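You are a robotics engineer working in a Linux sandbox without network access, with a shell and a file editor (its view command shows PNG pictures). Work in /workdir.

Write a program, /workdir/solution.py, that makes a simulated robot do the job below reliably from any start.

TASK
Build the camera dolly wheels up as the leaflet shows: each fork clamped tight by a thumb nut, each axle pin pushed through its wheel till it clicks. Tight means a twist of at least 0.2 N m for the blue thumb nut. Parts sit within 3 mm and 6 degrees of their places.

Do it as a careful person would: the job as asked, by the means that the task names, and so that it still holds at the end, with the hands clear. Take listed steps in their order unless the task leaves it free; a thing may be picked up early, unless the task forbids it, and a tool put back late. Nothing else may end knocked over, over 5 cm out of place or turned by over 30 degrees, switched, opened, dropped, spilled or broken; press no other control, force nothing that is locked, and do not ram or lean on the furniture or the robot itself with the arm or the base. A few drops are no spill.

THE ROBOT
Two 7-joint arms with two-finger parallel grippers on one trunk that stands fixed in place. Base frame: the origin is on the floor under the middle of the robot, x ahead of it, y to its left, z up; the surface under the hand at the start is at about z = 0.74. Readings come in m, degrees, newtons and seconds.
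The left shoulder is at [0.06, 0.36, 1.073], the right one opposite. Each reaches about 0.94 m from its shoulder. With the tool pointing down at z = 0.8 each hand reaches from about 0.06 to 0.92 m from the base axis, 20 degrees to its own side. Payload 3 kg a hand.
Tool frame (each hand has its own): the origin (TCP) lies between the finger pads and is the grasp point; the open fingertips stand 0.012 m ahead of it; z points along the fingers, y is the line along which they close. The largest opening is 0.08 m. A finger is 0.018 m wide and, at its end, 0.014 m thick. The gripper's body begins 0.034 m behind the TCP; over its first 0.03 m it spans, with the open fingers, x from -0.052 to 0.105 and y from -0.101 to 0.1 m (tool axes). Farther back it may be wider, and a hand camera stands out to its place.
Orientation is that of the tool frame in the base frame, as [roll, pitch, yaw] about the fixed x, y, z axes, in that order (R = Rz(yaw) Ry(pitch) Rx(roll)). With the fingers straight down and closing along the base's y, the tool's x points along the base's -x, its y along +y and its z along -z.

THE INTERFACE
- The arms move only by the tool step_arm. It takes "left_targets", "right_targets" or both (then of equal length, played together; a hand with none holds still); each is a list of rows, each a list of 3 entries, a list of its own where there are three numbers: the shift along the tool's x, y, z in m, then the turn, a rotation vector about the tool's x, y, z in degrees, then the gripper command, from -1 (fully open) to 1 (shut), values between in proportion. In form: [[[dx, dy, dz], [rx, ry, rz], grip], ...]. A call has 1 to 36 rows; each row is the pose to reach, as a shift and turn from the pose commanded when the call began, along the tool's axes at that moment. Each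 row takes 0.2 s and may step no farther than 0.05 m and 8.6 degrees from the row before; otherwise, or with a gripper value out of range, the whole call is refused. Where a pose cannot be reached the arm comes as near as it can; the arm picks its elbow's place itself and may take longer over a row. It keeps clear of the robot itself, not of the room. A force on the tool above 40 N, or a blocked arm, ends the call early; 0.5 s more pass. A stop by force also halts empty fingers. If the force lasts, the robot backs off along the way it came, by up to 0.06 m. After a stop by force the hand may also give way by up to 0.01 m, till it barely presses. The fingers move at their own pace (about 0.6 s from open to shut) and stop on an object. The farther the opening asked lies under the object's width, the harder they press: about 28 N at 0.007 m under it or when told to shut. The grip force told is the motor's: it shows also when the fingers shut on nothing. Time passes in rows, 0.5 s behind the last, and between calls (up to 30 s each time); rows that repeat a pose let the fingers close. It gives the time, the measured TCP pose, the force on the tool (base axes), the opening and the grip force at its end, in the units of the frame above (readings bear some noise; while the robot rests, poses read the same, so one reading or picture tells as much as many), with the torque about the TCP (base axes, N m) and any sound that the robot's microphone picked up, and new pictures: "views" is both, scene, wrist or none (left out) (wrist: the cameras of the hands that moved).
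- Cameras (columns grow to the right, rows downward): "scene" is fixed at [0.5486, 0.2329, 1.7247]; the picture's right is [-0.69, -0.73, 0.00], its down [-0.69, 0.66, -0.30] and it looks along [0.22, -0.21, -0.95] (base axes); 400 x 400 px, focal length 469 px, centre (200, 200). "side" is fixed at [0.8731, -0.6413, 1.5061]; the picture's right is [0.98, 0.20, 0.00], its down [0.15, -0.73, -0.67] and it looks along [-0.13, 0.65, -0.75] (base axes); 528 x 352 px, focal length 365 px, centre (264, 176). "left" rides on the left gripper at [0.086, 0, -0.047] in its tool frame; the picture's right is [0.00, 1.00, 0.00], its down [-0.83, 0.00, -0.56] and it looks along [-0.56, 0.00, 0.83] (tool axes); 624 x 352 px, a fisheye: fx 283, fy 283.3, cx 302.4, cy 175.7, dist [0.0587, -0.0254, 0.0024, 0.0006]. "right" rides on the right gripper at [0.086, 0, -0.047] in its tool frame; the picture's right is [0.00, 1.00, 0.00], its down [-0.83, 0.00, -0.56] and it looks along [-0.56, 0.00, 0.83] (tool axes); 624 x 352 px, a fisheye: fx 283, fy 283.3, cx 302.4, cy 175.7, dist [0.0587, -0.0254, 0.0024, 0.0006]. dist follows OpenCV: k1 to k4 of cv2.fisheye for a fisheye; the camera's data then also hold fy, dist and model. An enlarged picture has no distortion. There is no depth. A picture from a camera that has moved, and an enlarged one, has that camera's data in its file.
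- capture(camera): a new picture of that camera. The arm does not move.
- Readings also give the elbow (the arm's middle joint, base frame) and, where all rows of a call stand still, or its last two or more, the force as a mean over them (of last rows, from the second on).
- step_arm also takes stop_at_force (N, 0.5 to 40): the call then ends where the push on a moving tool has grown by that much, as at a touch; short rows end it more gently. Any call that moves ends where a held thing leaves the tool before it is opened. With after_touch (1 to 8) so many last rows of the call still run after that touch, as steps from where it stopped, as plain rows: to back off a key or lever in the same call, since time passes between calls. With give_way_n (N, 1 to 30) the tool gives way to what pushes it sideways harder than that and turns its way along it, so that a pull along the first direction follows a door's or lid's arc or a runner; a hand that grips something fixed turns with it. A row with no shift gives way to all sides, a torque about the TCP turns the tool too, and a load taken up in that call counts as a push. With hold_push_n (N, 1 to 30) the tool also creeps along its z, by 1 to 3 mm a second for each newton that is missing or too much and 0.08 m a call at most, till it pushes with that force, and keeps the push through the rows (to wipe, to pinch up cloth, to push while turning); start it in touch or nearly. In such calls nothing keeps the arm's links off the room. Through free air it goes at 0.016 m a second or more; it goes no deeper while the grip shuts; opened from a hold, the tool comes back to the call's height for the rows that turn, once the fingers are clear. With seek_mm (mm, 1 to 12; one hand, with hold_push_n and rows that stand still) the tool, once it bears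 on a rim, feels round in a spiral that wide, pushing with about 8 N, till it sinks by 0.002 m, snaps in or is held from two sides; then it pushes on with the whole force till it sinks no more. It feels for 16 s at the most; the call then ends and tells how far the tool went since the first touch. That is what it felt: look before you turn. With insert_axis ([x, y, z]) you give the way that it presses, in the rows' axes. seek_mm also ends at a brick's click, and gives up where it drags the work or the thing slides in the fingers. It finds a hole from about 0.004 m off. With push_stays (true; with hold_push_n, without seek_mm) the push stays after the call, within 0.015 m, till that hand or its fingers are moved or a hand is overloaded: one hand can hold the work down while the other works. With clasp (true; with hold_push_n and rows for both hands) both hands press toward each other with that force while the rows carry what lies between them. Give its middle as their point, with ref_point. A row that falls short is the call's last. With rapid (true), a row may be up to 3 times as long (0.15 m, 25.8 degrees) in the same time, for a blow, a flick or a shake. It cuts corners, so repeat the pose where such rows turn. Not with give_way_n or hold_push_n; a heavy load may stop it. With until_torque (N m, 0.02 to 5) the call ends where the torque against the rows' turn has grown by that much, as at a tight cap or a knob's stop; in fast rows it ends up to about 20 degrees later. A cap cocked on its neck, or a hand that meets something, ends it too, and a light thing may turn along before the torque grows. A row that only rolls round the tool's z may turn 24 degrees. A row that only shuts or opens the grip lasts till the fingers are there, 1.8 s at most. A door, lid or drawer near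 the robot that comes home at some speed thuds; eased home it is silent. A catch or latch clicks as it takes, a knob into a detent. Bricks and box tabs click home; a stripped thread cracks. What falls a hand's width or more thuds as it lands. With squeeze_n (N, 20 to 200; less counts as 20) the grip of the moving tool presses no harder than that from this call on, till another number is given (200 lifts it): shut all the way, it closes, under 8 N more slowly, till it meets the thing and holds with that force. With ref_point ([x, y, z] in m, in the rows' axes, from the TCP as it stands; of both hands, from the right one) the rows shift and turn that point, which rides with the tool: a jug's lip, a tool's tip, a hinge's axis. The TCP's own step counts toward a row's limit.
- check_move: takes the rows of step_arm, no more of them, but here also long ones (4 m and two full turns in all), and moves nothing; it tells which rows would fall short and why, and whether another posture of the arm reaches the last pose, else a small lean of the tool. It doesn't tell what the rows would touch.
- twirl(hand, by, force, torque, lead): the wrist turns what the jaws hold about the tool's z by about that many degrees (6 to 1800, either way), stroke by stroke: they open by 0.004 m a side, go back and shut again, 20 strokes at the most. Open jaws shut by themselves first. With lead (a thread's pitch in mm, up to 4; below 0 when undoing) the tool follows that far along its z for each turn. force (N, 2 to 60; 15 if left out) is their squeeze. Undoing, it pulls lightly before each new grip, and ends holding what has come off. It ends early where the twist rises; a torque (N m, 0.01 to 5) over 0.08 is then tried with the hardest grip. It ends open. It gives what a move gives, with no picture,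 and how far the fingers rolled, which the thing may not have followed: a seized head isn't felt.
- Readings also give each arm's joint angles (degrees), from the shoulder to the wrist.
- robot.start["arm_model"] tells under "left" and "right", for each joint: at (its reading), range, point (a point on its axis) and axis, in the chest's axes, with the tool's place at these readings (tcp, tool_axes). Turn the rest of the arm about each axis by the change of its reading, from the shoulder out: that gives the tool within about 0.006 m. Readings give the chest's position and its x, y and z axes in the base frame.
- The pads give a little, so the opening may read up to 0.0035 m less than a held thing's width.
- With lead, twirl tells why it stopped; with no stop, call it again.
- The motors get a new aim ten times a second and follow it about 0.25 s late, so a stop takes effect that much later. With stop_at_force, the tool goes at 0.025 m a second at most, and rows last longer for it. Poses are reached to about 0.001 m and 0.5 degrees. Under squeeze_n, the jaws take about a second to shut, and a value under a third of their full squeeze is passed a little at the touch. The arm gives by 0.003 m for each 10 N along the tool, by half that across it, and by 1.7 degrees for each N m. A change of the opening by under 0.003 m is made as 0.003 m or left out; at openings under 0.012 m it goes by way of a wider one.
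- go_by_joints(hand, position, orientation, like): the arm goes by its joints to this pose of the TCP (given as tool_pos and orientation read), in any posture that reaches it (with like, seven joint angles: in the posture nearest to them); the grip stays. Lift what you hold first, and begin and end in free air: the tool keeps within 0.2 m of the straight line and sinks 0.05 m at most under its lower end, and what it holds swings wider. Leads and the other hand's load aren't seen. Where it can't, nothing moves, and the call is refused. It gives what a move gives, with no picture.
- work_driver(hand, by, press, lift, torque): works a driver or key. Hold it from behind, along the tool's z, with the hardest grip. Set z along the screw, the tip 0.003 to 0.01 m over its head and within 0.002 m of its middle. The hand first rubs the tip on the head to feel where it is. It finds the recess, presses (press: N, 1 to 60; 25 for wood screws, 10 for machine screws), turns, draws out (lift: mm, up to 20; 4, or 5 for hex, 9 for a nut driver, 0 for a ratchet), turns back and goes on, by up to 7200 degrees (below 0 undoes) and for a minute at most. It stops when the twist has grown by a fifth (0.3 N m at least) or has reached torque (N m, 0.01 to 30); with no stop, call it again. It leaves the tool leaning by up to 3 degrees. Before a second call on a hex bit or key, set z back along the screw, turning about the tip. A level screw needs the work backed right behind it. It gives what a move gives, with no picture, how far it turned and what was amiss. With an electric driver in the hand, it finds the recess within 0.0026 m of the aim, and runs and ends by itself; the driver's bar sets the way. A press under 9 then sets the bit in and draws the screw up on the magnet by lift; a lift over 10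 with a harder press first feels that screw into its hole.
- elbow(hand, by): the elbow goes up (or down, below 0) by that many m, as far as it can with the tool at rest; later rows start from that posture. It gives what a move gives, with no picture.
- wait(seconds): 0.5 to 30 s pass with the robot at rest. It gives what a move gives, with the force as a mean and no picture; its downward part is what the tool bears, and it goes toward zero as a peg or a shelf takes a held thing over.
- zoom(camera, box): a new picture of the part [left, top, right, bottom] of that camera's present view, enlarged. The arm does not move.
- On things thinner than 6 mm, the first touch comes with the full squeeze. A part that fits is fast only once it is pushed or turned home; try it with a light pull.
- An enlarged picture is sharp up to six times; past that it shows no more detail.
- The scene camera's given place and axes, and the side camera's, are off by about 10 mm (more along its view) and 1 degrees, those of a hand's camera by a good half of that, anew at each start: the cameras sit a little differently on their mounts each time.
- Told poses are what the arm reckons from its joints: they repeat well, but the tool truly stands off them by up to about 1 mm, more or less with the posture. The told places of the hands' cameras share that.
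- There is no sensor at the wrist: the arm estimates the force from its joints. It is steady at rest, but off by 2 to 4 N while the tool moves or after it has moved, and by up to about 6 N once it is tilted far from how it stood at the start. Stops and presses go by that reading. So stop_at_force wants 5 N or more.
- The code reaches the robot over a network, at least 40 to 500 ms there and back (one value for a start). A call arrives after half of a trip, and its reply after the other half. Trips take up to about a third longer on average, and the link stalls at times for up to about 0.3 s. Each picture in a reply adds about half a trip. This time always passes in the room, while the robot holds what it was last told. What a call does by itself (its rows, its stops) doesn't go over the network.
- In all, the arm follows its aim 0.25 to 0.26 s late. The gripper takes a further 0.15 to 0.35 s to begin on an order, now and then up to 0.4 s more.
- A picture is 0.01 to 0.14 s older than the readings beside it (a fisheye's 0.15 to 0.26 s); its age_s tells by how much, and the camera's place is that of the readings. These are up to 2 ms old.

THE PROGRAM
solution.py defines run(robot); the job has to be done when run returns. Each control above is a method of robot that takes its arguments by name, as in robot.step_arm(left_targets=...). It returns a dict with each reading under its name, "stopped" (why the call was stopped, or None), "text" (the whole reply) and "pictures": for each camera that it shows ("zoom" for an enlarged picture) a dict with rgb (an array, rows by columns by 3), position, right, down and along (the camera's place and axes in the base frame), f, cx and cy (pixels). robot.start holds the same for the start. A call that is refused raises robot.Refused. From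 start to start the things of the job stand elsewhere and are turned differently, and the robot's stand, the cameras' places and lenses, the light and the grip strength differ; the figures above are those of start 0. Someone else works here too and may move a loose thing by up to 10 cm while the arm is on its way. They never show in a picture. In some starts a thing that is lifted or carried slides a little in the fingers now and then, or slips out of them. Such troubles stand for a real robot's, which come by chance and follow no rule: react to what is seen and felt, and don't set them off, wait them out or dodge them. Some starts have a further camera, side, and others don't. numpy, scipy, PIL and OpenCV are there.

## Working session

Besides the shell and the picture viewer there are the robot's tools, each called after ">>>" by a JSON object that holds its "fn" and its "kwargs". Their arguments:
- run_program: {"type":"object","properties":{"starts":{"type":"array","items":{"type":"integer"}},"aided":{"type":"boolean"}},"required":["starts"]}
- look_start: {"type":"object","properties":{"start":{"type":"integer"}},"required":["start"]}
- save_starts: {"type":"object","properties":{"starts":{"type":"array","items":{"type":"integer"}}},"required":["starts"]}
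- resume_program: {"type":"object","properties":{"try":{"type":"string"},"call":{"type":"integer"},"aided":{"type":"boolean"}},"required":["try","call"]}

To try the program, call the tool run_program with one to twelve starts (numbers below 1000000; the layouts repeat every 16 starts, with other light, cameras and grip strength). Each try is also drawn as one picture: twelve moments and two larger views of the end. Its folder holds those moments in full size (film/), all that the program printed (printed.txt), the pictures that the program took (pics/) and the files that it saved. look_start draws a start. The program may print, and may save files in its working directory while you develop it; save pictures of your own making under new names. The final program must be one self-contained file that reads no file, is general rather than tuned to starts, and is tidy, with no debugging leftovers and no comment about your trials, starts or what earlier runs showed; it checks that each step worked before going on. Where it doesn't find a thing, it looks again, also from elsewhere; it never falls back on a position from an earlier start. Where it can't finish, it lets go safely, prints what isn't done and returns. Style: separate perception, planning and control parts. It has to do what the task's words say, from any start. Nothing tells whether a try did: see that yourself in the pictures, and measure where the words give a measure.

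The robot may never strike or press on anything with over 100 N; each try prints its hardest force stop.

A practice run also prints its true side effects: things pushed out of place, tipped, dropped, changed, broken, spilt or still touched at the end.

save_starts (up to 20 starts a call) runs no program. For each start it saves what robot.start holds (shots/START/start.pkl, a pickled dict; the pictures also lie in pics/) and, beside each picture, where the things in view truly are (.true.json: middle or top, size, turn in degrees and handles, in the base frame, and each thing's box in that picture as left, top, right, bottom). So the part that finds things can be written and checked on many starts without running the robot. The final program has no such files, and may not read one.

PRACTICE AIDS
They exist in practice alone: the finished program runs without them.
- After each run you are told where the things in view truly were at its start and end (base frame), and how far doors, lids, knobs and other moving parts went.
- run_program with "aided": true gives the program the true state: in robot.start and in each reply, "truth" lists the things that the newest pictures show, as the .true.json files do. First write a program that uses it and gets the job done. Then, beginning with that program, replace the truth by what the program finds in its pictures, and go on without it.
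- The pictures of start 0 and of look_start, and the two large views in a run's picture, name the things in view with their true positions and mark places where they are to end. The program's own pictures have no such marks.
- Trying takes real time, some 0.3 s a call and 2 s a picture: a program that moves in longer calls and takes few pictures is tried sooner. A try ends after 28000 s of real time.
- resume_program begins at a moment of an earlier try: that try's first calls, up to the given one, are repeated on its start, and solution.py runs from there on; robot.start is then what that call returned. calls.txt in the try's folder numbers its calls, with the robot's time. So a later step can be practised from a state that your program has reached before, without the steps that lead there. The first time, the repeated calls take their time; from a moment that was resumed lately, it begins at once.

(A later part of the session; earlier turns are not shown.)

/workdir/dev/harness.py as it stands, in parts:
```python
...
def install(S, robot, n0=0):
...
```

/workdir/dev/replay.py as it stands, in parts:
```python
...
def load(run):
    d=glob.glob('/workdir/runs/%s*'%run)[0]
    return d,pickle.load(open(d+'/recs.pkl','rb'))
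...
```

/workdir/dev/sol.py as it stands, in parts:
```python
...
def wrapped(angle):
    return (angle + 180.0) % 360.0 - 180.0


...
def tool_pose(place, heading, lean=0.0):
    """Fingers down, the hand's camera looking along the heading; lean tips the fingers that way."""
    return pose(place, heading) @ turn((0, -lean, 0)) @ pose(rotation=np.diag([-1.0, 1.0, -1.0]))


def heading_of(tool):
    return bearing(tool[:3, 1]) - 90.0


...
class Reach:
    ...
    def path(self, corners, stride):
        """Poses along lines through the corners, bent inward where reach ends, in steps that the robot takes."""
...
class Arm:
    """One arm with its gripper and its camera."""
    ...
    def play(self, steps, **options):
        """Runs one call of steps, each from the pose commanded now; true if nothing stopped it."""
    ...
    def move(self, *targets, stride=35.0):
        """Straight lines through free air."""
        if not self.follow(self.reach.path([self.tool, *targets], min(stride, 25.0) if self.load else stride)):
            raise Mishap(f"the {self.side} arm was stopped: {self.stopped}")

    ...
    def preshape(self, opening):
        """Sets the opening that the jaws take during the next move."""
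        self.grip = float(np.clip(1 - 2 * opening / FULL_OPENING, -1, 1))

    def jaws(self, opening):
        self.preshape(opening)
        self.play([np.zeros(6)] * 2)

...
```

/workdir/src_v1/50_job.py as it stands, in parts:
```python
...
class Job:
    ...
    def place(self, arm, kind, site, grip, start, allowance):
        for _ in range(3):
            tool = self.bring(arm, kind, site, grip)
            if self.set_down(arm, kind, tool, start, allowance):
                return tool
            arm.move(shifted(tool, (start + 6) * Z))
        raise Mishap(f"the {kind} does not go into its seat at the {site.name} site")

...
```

View /tmp/lastpin.png

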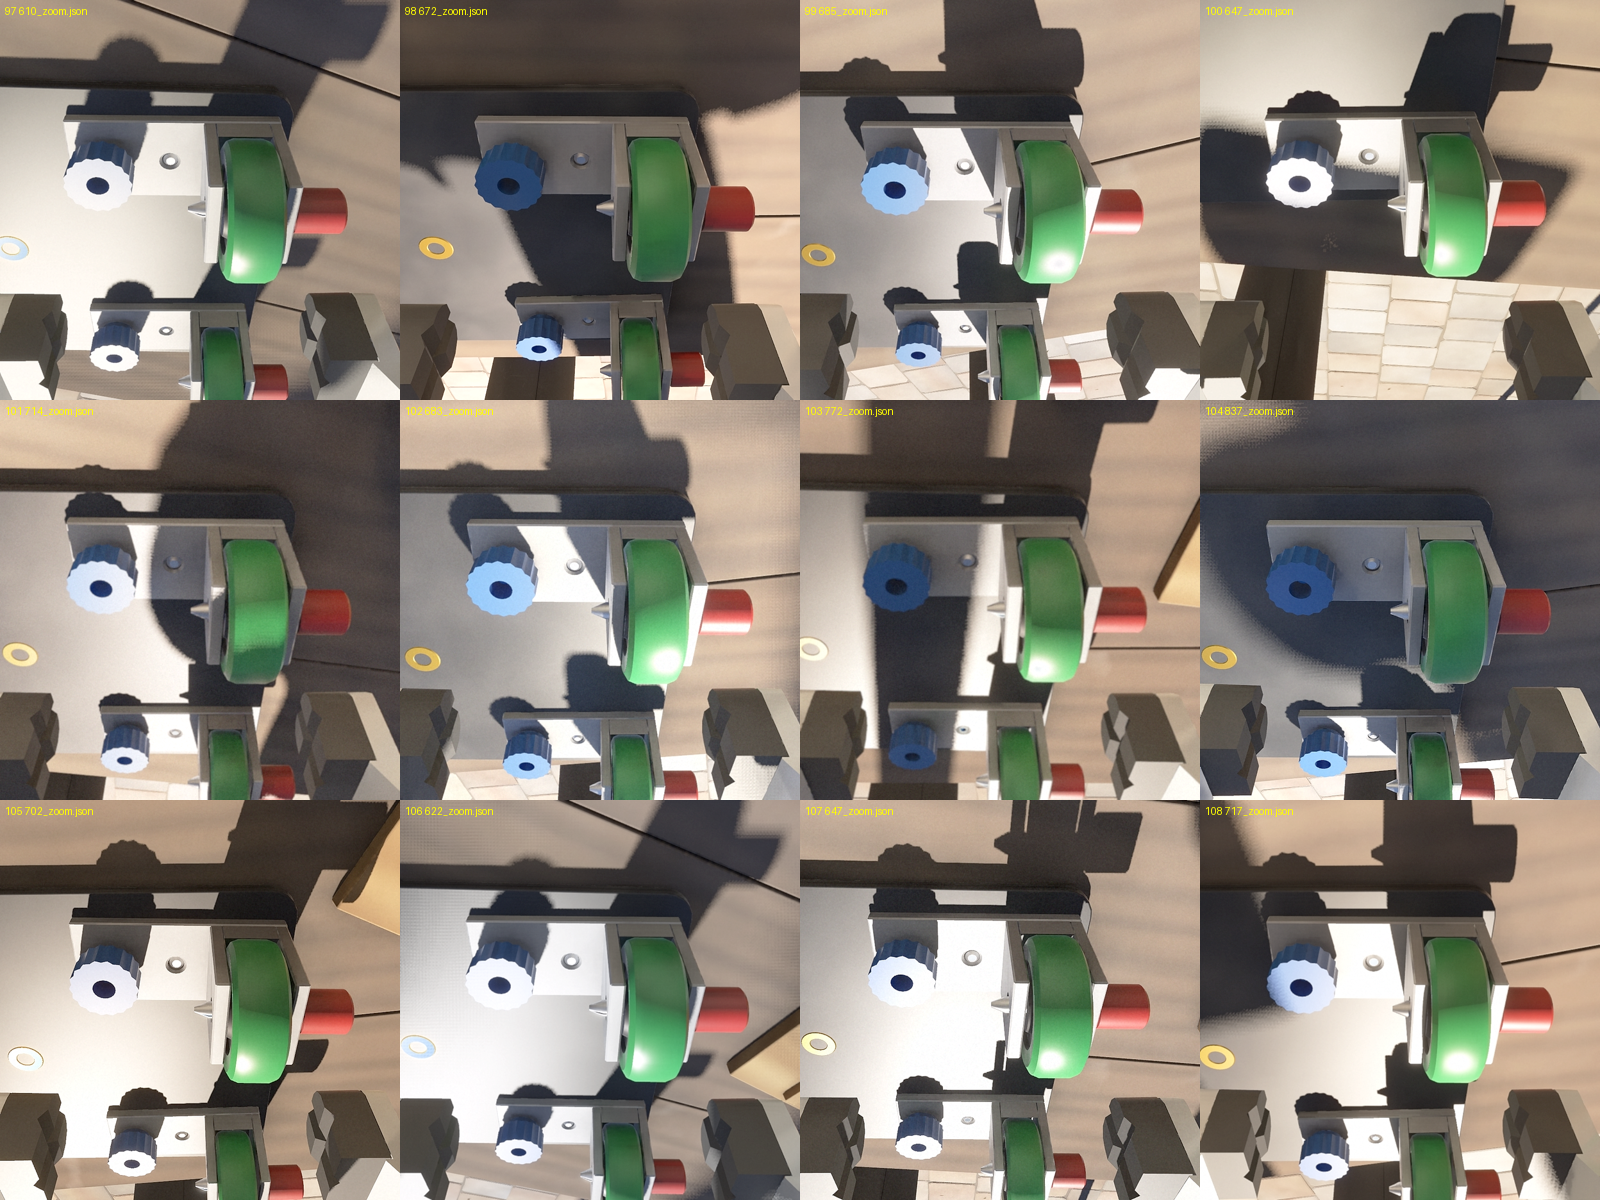

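```bash
cd /workdir && cmp solution.py dev/sol_042.py && sed -n 505,572p runs/043_start103/calls.txt | tr '\n' ';'; echo; for f in dev/exp6.py dev/exp7.py dev/exp8.py dev/exp9.py dev/exp10.py; do echo "== $f"; head -30 $f | cut -c1-200; done
```

```text
505 1111.1 s step_arm;506 1114.7 s step_arm;507 1116.2 s step_arm;508 1118.8 s step_arm;509 1120.3 s step_arm;510 1121.9 s step_arm;511 1122.2 s zoom;512 1124.8 s step_arm;513 1126.0 s step_arm;514 1128.4 s step_arm;515 1130.0 s step_arm;516 1131.1 s step_arm;517 1134.2 s step_arm;518 1135.7 s step_arm;519 1138.5 s step_arm;520 1140.0 s step_arm;521 1142.8 s step_arm;522 1144.4 s step_arm;523 1147.3 s step_arm;524 1148.8 s step_arm;525 1151.6 s step_arm;526 1153.0 s step_arm;527 1155.8 s step_arm;528 1157.1 s step_arm;529 1159.8 s step_arm;530 1161.2 s step_arm;531 1164.0 s step_arm;532 1165.5 s step_arm;533 1168.3 s step_arm;534 1169.7 s step_arm;535 1172.5 s step_arm;536 1174.1 s step_arm;537 1176.9 s step_arm;538 1178.4 s step_arm;539 1181.2 s step_arm;540 1182.9 s step_arm;541 1185.8 s step_arm;542 1187.1 s step_arm;543 1189.9 s step_arm;544 1191.2 s step_arm;545 1192.3 s step_arm;546 1193.7 s step_arm;547 1194.6 s step_arm;548 1196.0 s step_arm;549 1199.9 s step_arm;550 1201.5 s step_arm;551 1204.3 s step_arm;552 1205.9 s step_arm;553 1207.1 s step_arm;554 1208.6 s step_arm;555 1209.8 s step_arm;556 1211.4 s step_arm;557 1212.9 s step_arm;558 1214.4 s step_arm;559 1215.5 s step_arm;560 1217.1 s step_arm;561 1218.7 s step_arm;562 1220.3 s step_arm;563 1221.9 s step_arm;564 1223.9 s step_arm;565 1228.3 s step_arm;566 1229.9 s step_arm;567 1232.5 s step_arm;568 1234.0 s step_arm;569 1235.8 s step_arm;570 1236.0 s zoom;571 1242.0 s step_arm;572 1243.7 s step_arm;
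== dev/exp6.py
import sys,pickle; sys.path.insert(0,'/workdir/dev')
import numpy as np, harness, sol as S
from sol import *
def run(robot):
    robot.start.setdefault('pictures',{}); robot.start['pictures'].setdefault('left',pickle.load(open('/workdir/shots/0/start.pkl','rb'))['pictures']['left'])
    r,done=harness.install(S,robot,208); L=S.L
    arm=Arm(r,'left'); place=np.array([605.4,-14.4,774.]); st={}
    def truth(tag):
        rep=robot.capture(camera='left')
        T=rep['truth']; T=T['things'] if isinstance(T,dict) else T
        near=lambda t,d:np.linalg.norm(np.array(t['centre'][:2])*1000-place[:2])<d
        n=[t for t in T if 'nut' in t['name'] and near(t,30)]
        L('TRUTH',tag,n[0]['centre'],n[0]['yaw'],'deck',[t['yaw'] for t in T if 'deck' in t['name']],'hd %.1f'%heading_of(arm.tool))
    arm.preshape(33)
    def at(z,h):
        for _ in range(2): arm.move(tool_pose((*place[:2],753.1+z),h))
    def raw(rows,**o):
        arm._read(r.step_arm(left_targets=[[(np.array(s[:3])/1000).tolist(),[float(x) for x in s[3:6]],float(1-2*s[6]/80)] for s in rows],views='none',**o))
    def stroke(tag,rows,z=21,h=50,shut=True,**o):
        try:
            at(z,h)
            if shut: arm.jaws(0); place[:2]=arm.tool[:2,3]
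            raw(rows,**o)
        except (Mishap,robot.Refused) as e: L('MISHAP',tag,e)
        arm.jaws(33); truth(tag)
    roll=lambda a,w=0:[0,0,0,0,0,a,w]
    stroke('slow',[roll(4*k) for k in range(1,11)])
    stroke('slowlong',[roll(7.5*k) for k in range(1,36)])
    for _ in range(2): stroke('fastlong',[roll(24*k) for k in range(1,12)])
    for _ in range(2): stroke('stopgo',[roll(24*((k+1)//2)) for k in range(1,23)])
== dev/exp7.py
import sys,pickle; sys.path.insert(0,'/workdir/dev')
import numpy as np, harness, sol as S
from sol import *
def run(robot):
    robot.start.setdefault('pictures',{}); robot.start['pictures'].setdefault('left',pickle.load(open('/workdir/shots/0/start.pkl','rb'))['pictures']['left'])
    r,done=harness.install(S,robot,208); L=S.L
    arm=Arm(r,'left'); place=np.array([605.4,-14.4,774.]); st={}
    def truth(tag):
        rep=robot.capture(camera='left')
        T=rep['truth']; T=T['things'] if isinstance(T,dict) else T
        near=lambda t,d:np.linalg.norm(np.array(t['centre'][:2])*1000-place[:2])<d
        n=[t for t in T if 'nut' in t['name'] and near(t,30)]
        L('TRUTH',tag,n[0]['centre'],n[0]['yaw'],'deck',[t['yaw'] for t in T if 'deck' in t['name']],'hd %.1f'%heading_of(arm.tool))
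    arm.preshape(33)
    def at(z,h):
        for _ in range(2): arm.move(tool_pose((*place[:2],753.1+z),h))
    def raw(rows,**o):
        arm._read(r.step_arm(left_targets=[[(np.array(s[:3])/1000).tolist(),[float(x) for x in s[3:6]],float(1-2*s[6]/80)] for s in rows],views='none',**o))
    def stroke(tag,rows,z=21,h=50,shut=True,**o):
        try:
            at(z,h)
            if shut: arm.jaws(0); place[:2]=arm.tool[:2,3]
            raw(rows,**o)
        except (Mishap,robot.Refused) as e: L('MISHAP',tag,e)
        arm.jaws(33); truth(tag)
    roll=lambda a,w=0:[0,0,0,0,0,a,w]
    stroke('slow',[roll(3*k) for k in range(1,11)])
    for step in (50,40,33,28):
        try: at(21,50); raw([roll(step,33)],rapid=True); L('TRUTH ok step',step); break
        except robot.Refused as e: pass
== dev/exp8.py
import sys,pickle; sys.path.insert(0,'/workdir/dev')
import numpy as np, harness, sol as S
from sol import *
def run(robot):
    robot.start.setdefault('pictures',{}); robot.start['pictures'].setdefault('left',pickle.load(open('/workdir/shots/0/start.pkl','rb'))['pictures']['left'])
    r,done=harness.install(S,robot,164); L=S.L
    arm=Arm(r,'left'); place=np.array([627.3,29.5,774.]); st={}
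    def truth(tag):
        rep=robot.capture(camera='left')
        T=rep['truth']; T=T['things'] if isinstance(T,dict) else T
        near=lambda t,d:np.linalg.norm(np.array(t['centre'][:2])*1000-place[:2])<d
        n=[t for t in T if 'nut' in t['name'] and near(t,30)]
        L('TRUTH',tag,n[0]['centre'],n[0]['yaw'],'deck',[t['yaw'] for t in T if 'deck' in t['name']],'hd %.1f'%heading_of(arm.tool))
    arm.preshape(33)
    def at(z,h):
        for _ in range(2): arm.move(tool_pose((*place[:2],753.1+z),h))
    def raw(rows,**o):
        arm._read(r.step_arm(left_targets=[[(np.array(s[:3])/1000).tolist(),[float(x) for x in s[3:6]],float(1-2*s[6]/80)] for s in rows],views='none',**o))
    def stroke(tag,rows,z=21,h=50,shut=True,**o):
        try:
            at(z,h)
            if shut: arm.jaws(0); place[:2]=arm.tool[:2,3]
            raw(rows,**o)
        except (Mishap,robot.Refused) as e: L('MISHAP',tag,e)
        arm.jaws(33); truth(tag)
    roll=lambda a,w=0:[0,0,0,0,0,a,w]
    def undo(a):
        arm.jaws(33,squeeze_n=200); at(21,-100); arm.jaws(0); arm.screw(-a,0); arm.jaws(33); truth('undone')
    undo(18)
    for sq in (20,31,200):
== dev/exp9.py
import sys,pickle,re; sys.path.insert(0,'/workdir/dev')
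import numpy as np, harness, sol as S
from sol import *
def run(robot):
    robot.start.setdefault('pictures',{}); robot.start['pictures'].setdefault('left',pickle.load(open('/workdir/shots/0/start.pkl','rb'))['pictures']['left'])
    r,done=harness.install(S,robot,249); L=S.L
    arm=Arm(r,'left'); arm.preshape(33); h0=heading_of(arm.tool)
    def truth():
        rep=robot.capture(camera='left')
        T=rep['truth']; T=T['things'] if isinstance(T,dict) else T
        return [t['yaw'] for t in T if ('nut' in t['name'] and t['centre'][2]>.755) or 'deck' in t['name']]
    def stroke(shut,step,n,tq,rapid):
        if shut: arm.jaws(0)
        a=heading_of(arm.tool)
        arm.play([np.array([0,0,0,0,0,step*(k+1)]) for k in range(n)],until_torque=tq,**({'rapid':True} if rapid else {}))
        turned=(a-heading_of(arm.tool)+10)%360-10
        hit=bool(arm.stopped); res='%.3f:%s'%(tq,'%.0f'%turned if hit else '-')
        if shut: arm.jaws(33)
        m=int(np.ceil(abs(turned)/25.7))
        if m: arm.play([np.array([0,0,0,0,0,-turned*(k+1)/m]) for k in range(m)],rapid=True)
        return hit,res
    for step,n,rapid in((2,8,False),(6,8,False),(12,8,False),(23,8,False),(25.7,10,True)):
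        for shut,lo,hi in((False,.02,.18),(True,.16,.32)):
            out=[]
            for _ in range(4):
                mid=(lo+hi)/2; hit,res=stroke(shut,step,n,mid,rapid); out.append(res)
                lo,hi=(mid,hi) if hit else (lo,mid)
            print(step,'shut' if shut else 'open','%.3f'%((lo+hi)/2),out,flush=True)
    print(truth())
    done()
== dev/exp10.py
import sys,pickle,re,traceback; sys.path.insert(0,'/workdir/dev')
import numpy as np, harness, sol as S
from sol import *
def run(robot):
    r,done=harness.install(S,robot); L=S.L
    try:
        job=Job(r); job.lookout.survey(); b=job.bench; F=job.fitter
        def take(arm,kind,part):
            F.take(arm,kind,part,partial(mounting_grasps,b,arm.reach,kind)); arm.travel(shifted(arm.tool,(-60,0,30)))
            L('held',arm.width); F.lay_down(arm)
        left,right=job.arms
        far=max((w for w in b.loose['wheel'] if w[1,3]>0),key=lambda w:np.linalg.norm(w[:3,3]-left.reach.shoulder))
        L('far',far[:3,3],stands_too_far(b,job.arms,'wheel',far))
        if not stands_too_far(b,job.arms,'wheel',far): take(left,'wheel',far)
        for arm in job.arms:
            pins=[p for p in b.loose['pin'] if p[1,3]*arm.reach.sign>0]
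            pin=cheapest((g.cost,p) for p in pins for g in mounting_grasps(b,arm.reach,'pin',p))[1]
            F.draw_rack(arm,pin)
            for kind in('wheel','pin'):
                for p in [p for p in b.loose[kind] if p[1,3]*arm.reach.sign>0]:
                    arm.travel(arm.aimed(p[:3,3],170,0,10)); job.lookout.refind(arm,kind,p)
        job.withdraw()
    except Exception: L(traceback.format_exc()); raise
    finally: done()
```

```bash
cd /workdir && grep -ln "twirl" dev/*.py; ls runs | grep -v "^0[34][0-9]_start" | tr '\n' ' '; ls *.md notes* 2>/dev/null; for d in runs/0*; do if [ -f $d/solution.py ] && grep -q "exp[0-9]\|stroke(" $d/solution.py; then echo "== $d"; grep -h TRUTH $d/log.txt 2>/dev/null| cut -c1-130 | head -24; head -12 $d/printed.txt | cut -c1-200; fi; done 2>/dev/null | head -220
```

```text
dev/p1.py
002_start1 003_start0 004_start0 005_start0 006_start0 007_start0 008_start0 009_start0 010_start0 011_start0 012_start0 013_start0 014_start0 015_start16 015_start17 015_start18 015_start19 015_start20 015_start21 015_start22 015_start23 015_start24 015_start25 015_start26 015_start27 016_start16 017_start32 017_start35 017_start36 017_start45 018_start32 019_start32 020_start35 021_start35 022_start35 023_start35 024_start35 025_start32 026_start32 027_start35 028_start33 028_start34 028_start37 028_start38 029_start34 NOTES.md
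== runs/018_start32
 310.4 #142 TRUTH start [([0.607, -0.015, 0.768], 40.0, {'tilt': 0, 'foot_top_z': [0.76, 0.776]})] [-79.0] hd 65.5
 315.4 #145 TRUTH gripped [([0.606, -0.014, 0.768], 41.0, {'tilt': 0, 'foot_top_z': [0.76, 0.776]})] [-79.0] hd 65.4
 318.8 #146 TRUTH stroke 0 [([0.606, -0.015, 0.767], 118.0, {'tilt': 0, 'foot_top_z': [0.759, 0.775]})] [-79.0] hd -217.1
 328.1 #150 TRUTH stroke 1 [([0.606, -0.015, 0.766], -148.0, {'tilt': 0, 'foot_top_z': [0.758, 0.774]})] [-79.0] hd -219.8
 337.4 #154 TRUTH stroke 2 [([0.606, -0.015, 0.765], -54.0, {'tilt': 0, 'foot_top_z': [0.757, 0.773]})] [-79.0] hd -219.6
 346.7 #158 TRUTH stroke 3 [([0.605, -0.015, 0.764], 39.0, {'tilt': 0, 'foot_top_z': [0.756, 0.772]})] [-79.0] hd -220.1
 356.0 #162 TRUTH stroke 4 [([0.605, -0.015, 0.763], 131.0, {'tilt': 0, 'foot_top_z': [0.755, 0.771]})] [-79.0] hd -220.0
 365.4 #166 TRUTH stroke 5 [([0.605, -0.015, 0.762], -136.0, {'tilt': 0, 'foot_top_z': [0.754, 0.77]})] [-79.0] hd -220.6
 375.1 #170 TRUTH stroke 6 [([0.605, -0.015, 0.761], -44.0, {'tilt': 0, 'foot_top_z': [0.753, 0.769]})] [-79.0] hd -221.0
 384.1 #174 TRUTH stroke 7 [([0.605, -0.014, 0.761], -111.0, {'tilt': 0, 'foot_top_z': [0.753, 0.769]})] [-80.0] hd -221.9
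 393.5 #178 TRUTH stroke 8 [([0.606, -0.014, 0.761], -115.0, {'tilt': 0, 'foot_top_z': [0.753, 0.769]})] [-80.0] hd -221.2
 402.6 #182 TRUTH stroke 9 [([0.606, -0.014, 0.761], -115.0, {'tilt': 0, 'foot_top_z': [0.753, 0.769]})] [-80.0] hd -221.0
 412.2 #186 TRUTH stroke 10 [([0.606, -0.014, 0.761], -116.0, {'tilt': 0, 'foot_top_z': [0.753, 0.769]})] [-81.0] hd -221.1
 418.4 #189 TRUTH after [([0.606, -0.014, 0.761], -116.0, {'tilt': 0, 'foot_top_z': [0.753, 0.769]})] [-81.0] hd 46.1
Traceback (most recent call last):
  File "/workdir/dev/exp1.py", line 24, in run
    arm.jaws(33); arm.lift(40); truth('end'); done()
                  ~~~~~~~~^^^^
  File "/workdir/dev/sol.py", line 1207, in lift
    self.move(shifted(self.tool, height * Z), stride=15.0)
    ~~~~~~~~~^^^^^^^^^^^^^^^^^^^^^^^^^^^^^^^^^^^^^^^^^^^^^
  File "/workdir/dev/sol.py", line 1185, in move
== runs/019_start32
 377.3 #172 TRUTH down [([0.606, -0.014, 0.761], -49.0)] [-79.0] hd 46.6
 410.4 #192 TRUTH seat [([0.606, -0.014, 0.761], -73.0)] [-79.0] hd -3.8
 417.3 #196 TRUTH seat [([0.606, -0.014, 0.761], -95.0)] [-79.0] hd -2.0
 423.2 #200 TRUTH seat [([0.606, -0.014, 0.761], -100.0)] [-79.0] hd 14.2
 428.3 #204 TRUTH seat [([0.606, -0.014, 0.761], -105.0)] [-79.0] hd 17.0
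 478.2 #236 TRUTH z21 [([0.606, -0.014, 0.761], -110.0)] [-79.0] hd 6.9
 525.5 #268 TRUTH z15 [([0.607, -0.012, 0.761], -111.0)] [-80.0] hd 9.5
== runs/020_start35
 370.7 #155 TRUTH sq20 [([0.627, 0.03, 0.761], -33.0)] deck [-95.0] fork [85.0] hd -226.1
 381.8 #159 TRUTH sq20 [([0.627, 0.03, 0.761], -79.0)] deck [-95.0] fork [-94.0] hd -224.8
 392.8 #163 TRUTH sq20 [([0.627, 0.03, 0.761], -80.0)] deck [-95.0] fork [-94.0] hd -224.7
 403.7 #167 TRUTH sq20 [([0.627, 0.03, 0.761], -80.0)] deck [-95.0] fork [-94.0] hd -225.5
 484.8 #220 TRUTH scan20 [([0.627, 0.03, 0.761], -80.0)] deck [-95.0] fork [-94.0] hd -5.3
 495.4 #225 TRUTH sq30 [([0.629, 0.03, 0.761], -83.0)] deck [-96.0] fork [-95.0] hd -221.4
 506.1 #229 TRUTH sq30 [([0.628, 0.03, 0.761], -84.0)] deck [-96.0] fork [-95.0] hd -224.4
 517.7 #234 TRUTH full [([0.628, 0.03, 0.761], -92.0)] deck [-96.0] fork [-96.0] hd -224.2
 527.8 #238 TRUTH full [([0.628, 0.03, 0.761], -93.0)] deck [-96.0] fork [-96.0] hd -225.1
 538.3 #242 TRUTH full [([0.629, 0.03, 0.761], -94.0)] deck [-96.0] fork [-95.0] hd -225.4
 624.3 #299 TRUTH scanfull [([0.629, 0.03, 0.761], -94.0)] deck [-96.0] fork [-95.0] hd -4.6
 661.8 #323 TRUTH deep [([0.629, 0.032, 0.761], -95.0)] deck [-96.0] fork [-92.0] hd -4.8
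== runs/021_start35
 392.5 #163 TRUTH sq20 [([0.627, 0.03, 0.761], -80.0)] deck [-95.0] hd -225.3
 404.3 #169 TRUTH reset [([0.627, 0.03, 0.761], -35.0)] deck [-95.0] hd 44.9
 414.6 #173 TRUTH slow [([0.627, 0.03, 0.761], -77.0)] deck [-95.0] hd -70.3
 423.5 #178 TRUTH reset [([0.627, 0.03, 0.761], -32.0)] deck [-95.0] hd 44.8
 431.2 #182 TRUTH fast [([0.627, 0.03, 0.761], -78.0)] deck [-95.0] hd -70.1
 440.3 #187 TRUTH reset [([0.627, 0.03, 0.761], -33.0)] deck [-95.0] hd 44.7
 453.9 #195 TRUTH reset [([0.627, 0.03, 0.761], 12.0)] deck [-95.0] hd 44.9
 462.5 #200 TRUTH z18p20 [([0.627, 0.03, 0.761], 8.0)] deck [-95.0] hd 40.9
 470.8 #205 TRUTH reset [([0.627, 0.03, 0.761], 54.0)] deck [-95.0] hd 44.7
 480.5 #210 TRUTH z18p30 [([0.628, 0.03, 0.761], 33.0)] deck [-95.0] hd 21.0
 488.4 #215 TRUTH reset [([0.628, 0.031, 0.761], 78.0)] deck [-95.0] hd 44.5
 500.1 #220 TRUTH z24p20 [([0.628, 0.03, 0.761], -42.0)] deck [-95.0] hd -69.9
== runs/022_start35
   0.0 #164 TRUTH before [([0.627, 0.03, 0.761], -80.0)] deck [-95.0] hd 46.2
 405.7 #170 TRUTH reset [([0.627, 0.03, 0.761], -55.0)] deck [-95.0] hd 24.7
 418.2 #176 TRUTH z24 [([0.627, 0.03, 0.761], -77.0)] deck [-95.0] hd -46.2
 418.2 #176 TRUTH before [([0.627, 0.03, 0.761], -77.0)] deck [-95.0] hd -46.2
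 427.9 #182 TRUTH reset [([0.627, 0.03, 0.761], -55.0)] deck [-95.0] hd 22.1
 440.8 #188 TRUTH z24p7 [([0.625, 0.031, 0.761], -79.0)] deck [-95.0] hd -46.2
 440.8 #188 TRUTH before [([0.625, 0.031, 0.761], -79.0)] deck [-95.0] hd -46.2
 451.3 #194 TRUTH reset [([0.625, 0.03, 0.761], -54.0)] deck [-95.0] hd 24.1
 464.0 #200 TRUTH z24p10 [([0.624, 0.032, 0.761], -80.0)] deck [-95.0] hd -46.1
 464.0 #200 TRUTH before [([0.624, 0.032, 0.761], -80.0)] deck [-95.0] hd -46.1
 474.1 #206 TRUTH reset [([0.624, 0.03, 0.761], -55.0)] deck [-95.0] hd 24.9
 486.6 #212 TRUTH z17p7 [([0.624, 0.032, 0.761], -82.0)] deck [-95.0] hd -46.3
 486.6 #212 TRUTH before [([0.624, 0.032, 0.761], -82.0)] deck [-95.0] hd -46.3
 497.0 #218 TRUTH reset [([0.624, 0.031, 0.761], -55.0)] deck [-95.0] hd 27.0
 511.9 #226 TRUTH top [([0.624, 0.031, 0.761], -74.0)] deck [-95.0] hd -45.7
 511.9 #226 TRUTH before [([0.624, 0.031, 0.761], -74.0)] deck [-95.0] hd -45.7
 522.4 #232 TRUTH reset [([0.624, 0.031, 0.761], -56.0)] deck [-95.0] hd 19.1
 534.0 #238 TRUTH z21x4 [([0.626, 0.029, 0.761], -77.0)] deck [-95.0] hd 2.0
 545.5 #244 TRUTH z21x4 [([0.626, 0.029, 0.761], -77.0)] deck [-95.0] hd 2.4
 556.8 #250 TRUTH z21x4 [([0.626, 0.029, 0.761], -77.0)] deck [-95.0] hd 1.8
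 568.3 #256 TRUTH z21x4 [([0.626, 0.029, 0.761], -77.0)] deck [-95.0] hd 1.8
== runs/023_start35
   0.0 #164 TRUTH first [0.627, 0.03, 0.761] -80.0 deck [-95.0] hd 46.2
 456.7 #210 TRUTH before [0.627, 0.03, 0.761] -80.0 deck [-95.0] hd 40.1
 465.8 #216 TRUTH reset [0.627, 0.03, 0.761] -60.0 deck [-95.0] hd 19.9
 482.2 #226 TRUTH top33 [0.627, 0.03, 0.761] -70.0 deck [-95.0] hd 9.8
 482.2 #226 TRUTH before [0.627, 0.03, 0.761] -70.0 deck [-95.0] hd 9.8
 490.9 #232 TRUTH reset [0.627, 0.03, 0.761] -60.0 deck [-95.0] hd 10.4
 504.0 #239 TRUTH tilt0 [0.629, 0.031, 0.761] -77.0 deck [-96.0] hd 9.9
 504.0 #239 TRUTH before [0.629, 0.031, 0.761] -77.0 deck [-96.0] hd 9.9
 513.1 #245 TRUTH reset [0.629, 0.031, 0.761] -60.0 deck [-96.0] hd 17.2
 527.0 #252 TRUTH tilt6 [0.631, 0.035, 0.761] -76.0 deck [-97.0] hd 9.8
 527.0 #252 TRUTH before [0.631, 0.035, 0.761] -76.0 deck [-97.0] hd 9.8
 535.9 #258 TRUTH reset [0.632, 0.035, 0.761] -60.0 deck [-97.0] hd 16.0
 549.2 #265 TRUTH tilt10 [0.637, 0.039, 0.761] -76.0 deck [-98.0] hd 10.2
== runs/024_start35
   0.0 #164 TRUTH first [0.627, 0.03, 0.761] -80.0 deck [-95.0] hd 46.2
   0.0 #164 TRUTH before [0.627, 0.03, 0.761] -80.0 deck [-95.0] hd 46.2
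 408.4 #170 TRUTH reset [0.627, 0.03, 0.761] -65.0 deck [-95.0] hd -82.0
 425.2 #179 TRUTH plain [0.627, 0.03, 0.761] -76.0 deck [-95.0] hd -135.1
 425.2 #179 TRUTH before [0.627, 0.03, 0.761] -76.0 deck [-95.0] hd -135.1
 434.9 #185 TRUTH reset [0.627, 0.03, 0.761] -62.0 deck [-95.0] hd -86.2
 451.4 #194 TRUTH row1 p16 [0.627, 0.03, 0.761] -78.0 deck [-95.0] hd -134.8
 451.4 #194 TRUTH before [0.627, 0.03, 0.761] -78.0 deck [-95.0] hd -134.8
 460.9 #200 TRUTH reset [0.627, 0.03, 0.761] -62.0 deck [-95.0] hd -84.2
 477.6 #209 TRUTH row1 p24 [0.625, 0.031, 0.761] -77.0 deck [-95.0] hd -134.9
 477.6 #209 TRUTH before [0.625, 0.031, 0.761] -77.0 deck [-95.0] hd -134.9
 487.1 #215 TRUTH reset [0.625, 0.031, 0.761] -62.0 deck [-95.0] hd -84.8
 503.8 #224 TRUTH row2 p16 [0.626, 0.032, 0.761] -80.0 deck [-96.0] hd -135.0
 503.8 #224 TRUTH before [0.626, 0.032, 0.761] -80.0 deck [-96.0] hd -135.0
 513.3 #230 TRUTH reset [0.626, 0.032, 0.761] -65.0 deck [-96.0] hd -81.9
 531.4 #239 TRUTH tilt6 z18 p24 [0.619, 0.026, 0.761] -73.0 deck [-93.0] hd -135.0
 531.4 #239 TRUTH before [0.619, 0.026, 0.761] -73.0 deck [-93.0] hd -135.0
 540.9 #245 TRUTH reset [0.619, 0.026, 0.761] -62.0 deck [-93.0] hd -89.2
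 558.5 #254 TRUTH tilt6 z24 p24 [0.615, 0.024, 0.761] -73.0 deck [-92.0] hd -135.2
 558.5 #254 TRUTH before [0.615, 0.024, 0.761] -73.0 deck [-92.0] hd -135.2
 567.9 #260 TRUTH reset [0.615, 0.024, 0.761] -62.0 deck [-92.0] hd -89.2
 587.6 #271 TRUTH top33 [0.615, 0.024, 0.761] -76.0 deck [-92.0] hd -123.4
== runs/025_start32
 436.3 #213 TRUTH slow [0.606, -0.014, 0.761] -109.0 deck [-80.0] hd 9.7
 449.9 #218 TRUTH slowlong [0.606, -0.014, 0.761] -110.0 deck [-80.0] hd -212.8
 464.5 #224 TRUTH fastlong [0.606, -0.015, 0.761] -112.0 deck [-80.0] hd -214.3
 478.9 #230 TRUTH fastlong [0.606, -0.015, 0.761] -115.0 deck [-80.0] hd -213.8
 496.0 #236 TRUTH stopgo [0.606, -0.014, 0.761] -116.0 deck [-80.0] hd -214.0
 513.0 #242 TRUTH stopgo [0.607, -0.014, 0.761] -117.0 deck [-81.0] hd -214.2
 527.2 #248 TRUTH rapid [0.605, -0.014, 0.761] -119.0 deck [-81.0] hd -205.0
 541.1 #254 TRUTH rapid [0.607, -0.014, 0.761] -120.0 deck [-82.0] hd -204.9
 557.6 #260 TRUTH rapid stopgo [0.607, -0.014, 0.761] -121.0 deck [-82.0] hd -205.1
 573.8 #266 TRUTH rapid stopgo [0.607, -0.014, 0.761] -121.0 deck [-83.0] hd -205.1
 589.2 #271 TRUTH pinch [0.607, -0.014, 0.761] -122.0 deck [-83.0] hd -214.2
 604.4 #276 TRUTH pinch [0.607, -0.014, 0.761] -122.0 deck [-83.0] hd -214.3
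 619.0 #282 TRUTH deep fastlong [0.607, -0.014, 0.761] -123.0 deck [-84.0] hd -214.1
 633.5 #288 TRUTH deep fastlong [0.606, -0.014, 0.761] -125.0 deck [-84.0] hd -213.9
 648.1 #294 TRUTH shallow fastlong [0.607, -0.015, 0.761] -126.0 deck [-85.0] hd -213.9
 662.5 #300 TRUTH shallow fastlong [0.606, -0.015, 0.761] -126.0 deck [-85.0] hd -214.1
 675.9 #306 TRUTH cock [0.606, -0.015, 0.761] -126.0 deck [-85.0] hd -180.3
 688.8 #312 TRUTH cock [0.606, -0.015, 0.761] -126.0 deck [-85.0] hd -180.0
== runs/026_start32
 436.1 #213 TRUTH slow [0.606, -0.014, 0.761] -108.0 deck [-79.0] hd 20.0
 453.3 #226 TRUTH rapid [0.605, -0.014, 0.761] -115.0 deck [-80.0] hd -222.4
 468.3 #232 TRUTH rapid [0.606, -0.013, 0.761] -117.0 deck [-81.0] hd -222.7
 483.3 #238 TRUTH rapid [0.606, -0.014, 0.761] -118.0 deck [-81.0] hd -222.8
 498.8 #244 TRUTH rapid [0.606, -0.013, 0.761] -119.0 deck [-82.0] hd -222.7
 514.2 #250 TRUTH rapid [0.606, -0.015, 0.761] -120.0 deck [-82.0] hd -222.6
 529.2 #256 TRUTH rapid [0.606, -0.014, 0.761] -121.0 deck [-83.0] hd -222.8
 544.2 #262 TRUTH rapid [0.606, -0.014, 0.761] -123.0 deck [-84.0] hd -222.9
 559.2 #268 TRUTH deep rapid [0.606, -0.013, 0.761] -125.0 deck [-85.0] hd -222.9
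 574.4 #274 TRUTH deep rapid [0.606, -0.014, 0.761] -126.0 deck [-86.0] hd -222.8
 589.4 #280 TRUTH deep rapid [0.606, -0.014, 0.761] -127.0 deck [-87.0] hd -222.5
== runs/027_start35
 407.4 #170 TRUTH undone [0.627, 0.03, 0.761] -64.0 deck [-95.0] hd -81.7
 418.5 #176 TRUTH slow 20 [0.627, 0.03, 0.761] -74.0 deck [-95.0] hd -89.7
 428.2 #181 TRUTH slow 20 [0.627, 0.03, 0.761] -77.0 deck [-95.0] hd -90.4
 439.6 #187 TRUTH slow 31 [0.627, 0.03, 0.761] -80.0 deck [-95.0] hd -90.1
 450.9 #192 TRUTH slow 31 [0.627, 0.03, 0.761] -80.0 deck [-95.0] hd -90.1
 461.4 #198 TRUTH slow 200 [0.627, 0.03, 0.761] -88.0 deck [-95.0] hd -89.8
 470.6 #203 TRUTH slow 200 [0.627, 0.03, 0.761] -89.0 deck [-95.0] hd -89.8
 483.3 #208 TRUTH rapid 200 [0.627, 0.032, 0.761] -92.0 deck [-96.0] hd -222.5
 500.0 #214 TRUTH rapid 200 [0.628, 0.032, 0.761] -93.0 deck [-96.0] hd -222.9
 516.7 #220 TRUTH rapid 200 [0.628, 0.032, 0.761] -94.0 deck [-96.0] hd -222.8
 534.4 #226 TRUTH rapid 200 [0.628, 0.032, 0.761] -96.0 deck [-97.0] hd -222.6
== runs/029_start34
before [('dolly deck', [0.686, -0.023, 0.75], -74.0), ('blue thumb nut', [0.615, 0.009, 0.761], -90.0), ('blue thumb nut', [0.676, 0.159, 0.748], -80.0), ('blue thumb nut', [0.68, -0.345, 0.748], -91.
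time_s: 556.9
left_tool_pos: [0.6129, 0.0086, 0.7757]
left_orientation: [179.9, 0.0, -150.4]
left_force: [-0.9, -1.4, 1.4]
left_mean force: [-0.9, -0.92, 1.11]
left_wrist_torque: [-0.07, 0.1, 0.04]
left_width: 0.0395
left_grasp_force: 0.1
left_joint angles: [30.9, 43.2, 1.6, 101.1, -1.9, 35.7, 63.2]
left_elbow: [0.2959, 0.2159, 1.2469]
right_tool_pos: [0.5192, -0.3995, 0.9598]
== runs/030_start34
['time_s: 556.7', 'left_tool_pos: [0.6133, 0.0082, 0.7749]', 'left_orientation: [179.9, 0.0, -150.0]', 'left_force: [-0.4, -3.6, 3.1]', 'left_mean force: [-0.62, -2.76, 2.79]', 'left_wrist_torque: [0.
after [('dolly deck', [0.686, -0.022, 0.75], -74.0), ('blue thumb nut', [0.615, 0.01, 0.761], -90.0), ('blue thumb nut', [0.676, 0.159, 0.748], -80.0), ('blue thumb nut', [0.68, -0.345, 0.748], -91.0)
== runs/031_start34
open 25.7 tq 0.1 turned 2 stopped in row 2 (left hand): the torque grew by the amount asked; the commanded pose is now the mea
open 25.7 tq 0.15 turned 257 
open 25.7 tq 0.2 turned 258 
open 25.7 tq 0.25 turned 258 
open 25.7 tq 0.3 turned 258 
open 25.7 tq 0.4 turned 258 
shut 25.7 tq 0.15 turned 18 stopped in row 2 (left hand): the torque grew by the amount asked; the commanded pose is now the mea
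shut 25.7 tq 0.2 turned 18 stopped in row 2 (left hand): the torque grew by the amount asked; the commanded pose is now the mea
shut 25.7 tq 0.25 turned 19 stopped in row 3 (left hand): the torque grew by the amount asked; the commanded pose is now the mea
shut 25.7 tq 0.3 turned 257 
shut 25.7 tq 0.35 turned 257 
shut 25.7 tq 0.4 turned 257 
== runs/032_start34
2 open 0.095 ['0.100:-', '0.060:3', '0.080:3', '0.090:1']
2 shut 0.215 ['0.240:-', '0.200:11', '0.220:-', '0.210:7']
6 open 0.085 ['0.100:-', '0.060:13', '0.080:48', '0.090:-']
6 shut 0.265 ['0.240:34', '0.280:-', '0.260:17', '0.270:-']
12 open 0.145 ['0.100:17', '0.140:26', '0.160:-', '0.150:-']
12 shut 0.275 ['0.240:13', '0.280:-', '0.260:26', '0.270:18']
23 open 0.045 ['0.100:-', '0.060:-', '0.040:6', '0.050:-']
23 shut 0.275 ['0.240:20', '0.280:-', '0.260:21', '0.270:43']
25.7 open 0.045 ['0.100:-', '0.060:-', '0.040:0', '0.050:-']
25.7 shut 0.265 ['0.240:44', '0.280:-', '0.260:227', '0.270:-']
[-75.0, -93.0]
== runs/034_start10
== runs/034_start13
== runs/034_start3
== runs/034_start7
```

```bash
cd /workdir; grep -n twirl dev/p1.py; cat runs/03[0-2]_start34/printed.txt | cut -c1-400 | head -30
```

```text
23:        self._read(self._call("twirl", hand=self.side, by=60, force=60, torque=torque))
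['time_s: 556.7', 'left_tool_pos: [0.6133, 0.0082, 0.7749]', 'left_orientation: [179.9, 0.0, -150.0]', 'left_force: [-0.4, -3.6, 3.1]', 'left_mean force: [-0.62, -2.76, 2.79]', 'left_wrist_torque: [0.07, 0.06, 0.04]', 'left_width: 0.0395', 'left_grasp_force: 0.0', 'left_joint angles: [31.0, 43.4, 1.5, 100.9, -1.9, 35.8, 63.7]', 'left_elbow: [0.2961, 0.2151, 1.246]', 'fingers rolled: 2.0', 'strokes
after [('dolly deck', [0.686, -0.022, 0.75], -74.0), ('blue thumb nut', [0.615, 0.01, 0.761], -90.0), ('blue thumb nut', [0.676, 0.159, 0.748], -80.0), ('blue thumb nut', [0.68, -0.345, 0.748], -91.0), ('blue thumb nut', [0.606, -0.303, 0.748], -119.0)]
open 25.7 tq 0.1 turned 2 stopped in row 2 (left hand): the torque grew by the amount asked; the commanded pose is now the mea
open 25.7 tq 0.15 turned 257 
open 25.7 tq 0.2 turned 258 
open 25.7 tq 0.25 turned 258 
open 25.7 tq 0.3 turned 258 
open 25.7 tq 0.4 turned 258 
shut 25.7 tq 0.15 turned 18 stopped in row 2 (left hand): the torque grew by the amount asked; the commanded pose is now the mea
shut 25.7 tq 0.2 turned 18 stopped in row 2 (left hand): the torque grew by the amount asked; the commanded pose is now the mea
shut 25.7 tq 0.25 turned 19 stopped in row 3 (left hand): the torque grew by the amount asked; the commanded pose is now the mea
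shut 25.7 tq 0.3 turned 257 
shut 25.7 tq 0.35 turned 257 
shut 25.7 tq 0.4 turned 257 
shut 25.7 tq 0.5 turned 257 
[-76.0, -92.0]
open 6 tq 0.1 turned 61 
open 6 tq 0.15 turned 61 
open 6 tq 0.2 turned 61 
open 6 tq 0.25 turned 60 
open 6 tq 0.3 turned 60 
open 6 tq 0.4 turned 60 
shut 6 tq 0.15 turned 0 stopped in row 2 (left hand): the torque grew by the amount asked; the commanded pose is now the mea
shut 6 tq 0.2 turned 2 stopped in row 2 (left hand): the torque grew by the amount asked; the commanded pose is now the mea
shut 6 tq 0.25 turned 60 
shut 6 tq 0.3 turned 60 
shut 6 tq 0.35 turned 60 
shut 6 tq 0.4 turned 60 
shut 6 tq 0.5 turned 60 
[-76.0, -94.0]
```

```bash
cd /workdir && cat > dev/exp11.py <<'E'
import sys,pickle,re; sys.path.insert(0,'/workdir/dev')
import numpy as np, harness, sol as S
from sol import *
def run(robot):
    robot.start.setdefault('pictures',{}); robot.start['pictures'].setdefault('right',pickle.load(open('/workdir/shots/0/start.pkl','rb'))['pictures']['right'])
    r,done=harness.install(S,robot,567); L=S.L
    arm=Arm(r,'right'); arm.preshape(33); home=arm.tool.copy(); place=home[:3,3].copy()
    h0=heading_of(home)
    def truth(tag):
        T=robot.capture(camera='right')['truth']; T=T['things'] if isinstance(T,dict) else T
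        n=[t for t in T if 'nut' in t['name'] and np.linalg.norm(np.array(t['centre'][:2])*1000-place[:2])<30]
        d=[t['yaw'] for t in T if 'deck' in t['name']]
        print(tag,[(t['centre'],t['yaw']) for t in n],'deck',d,flush=True)
    def at(h):
        for _ in range(2): arm.move(tool_pose(place,h))
    def stroke(tag,step,n,h,**o):
        at(h); arm.jaws(0); place[:2]=arm.tool[:2,3]; sq=arm.squeeze; a=heading_of(arm.tool)
        arm.play([np.array([0,0,0,0,0,step*(k+1)]) for k in range(n)],**o)
        t=wrapped(a-heading_of(arm.tool)); hit=bool(arm.stopped)
        arm.jaws(33); at(h0-40); truth('%s sq%.0f turned %.0f stop %d'%(tag,sq,t,hit))
    at(h0-40); truth('as left')
    for tq in (.14,.17,.2,.23): stroke('probe %.2f'%tq,4,10,h0-20,until_torque=tq)
    for _ in range(3): stroke('undo',-23,3,h0-120)
    for _ in range(3): stroke('back',7,14,h0-10)
    for _ in range(3): stroke('slow',2,20,h0-10)
    for _ in range(8): stroke('rapid',25.7,10,h0,rapid=True)
    done()
E
cat > solution.py <<'E'
import sys; sys.path.insert(0,'/workdir/dev')
from exp11 import run
E
```

```text
(no output)
```

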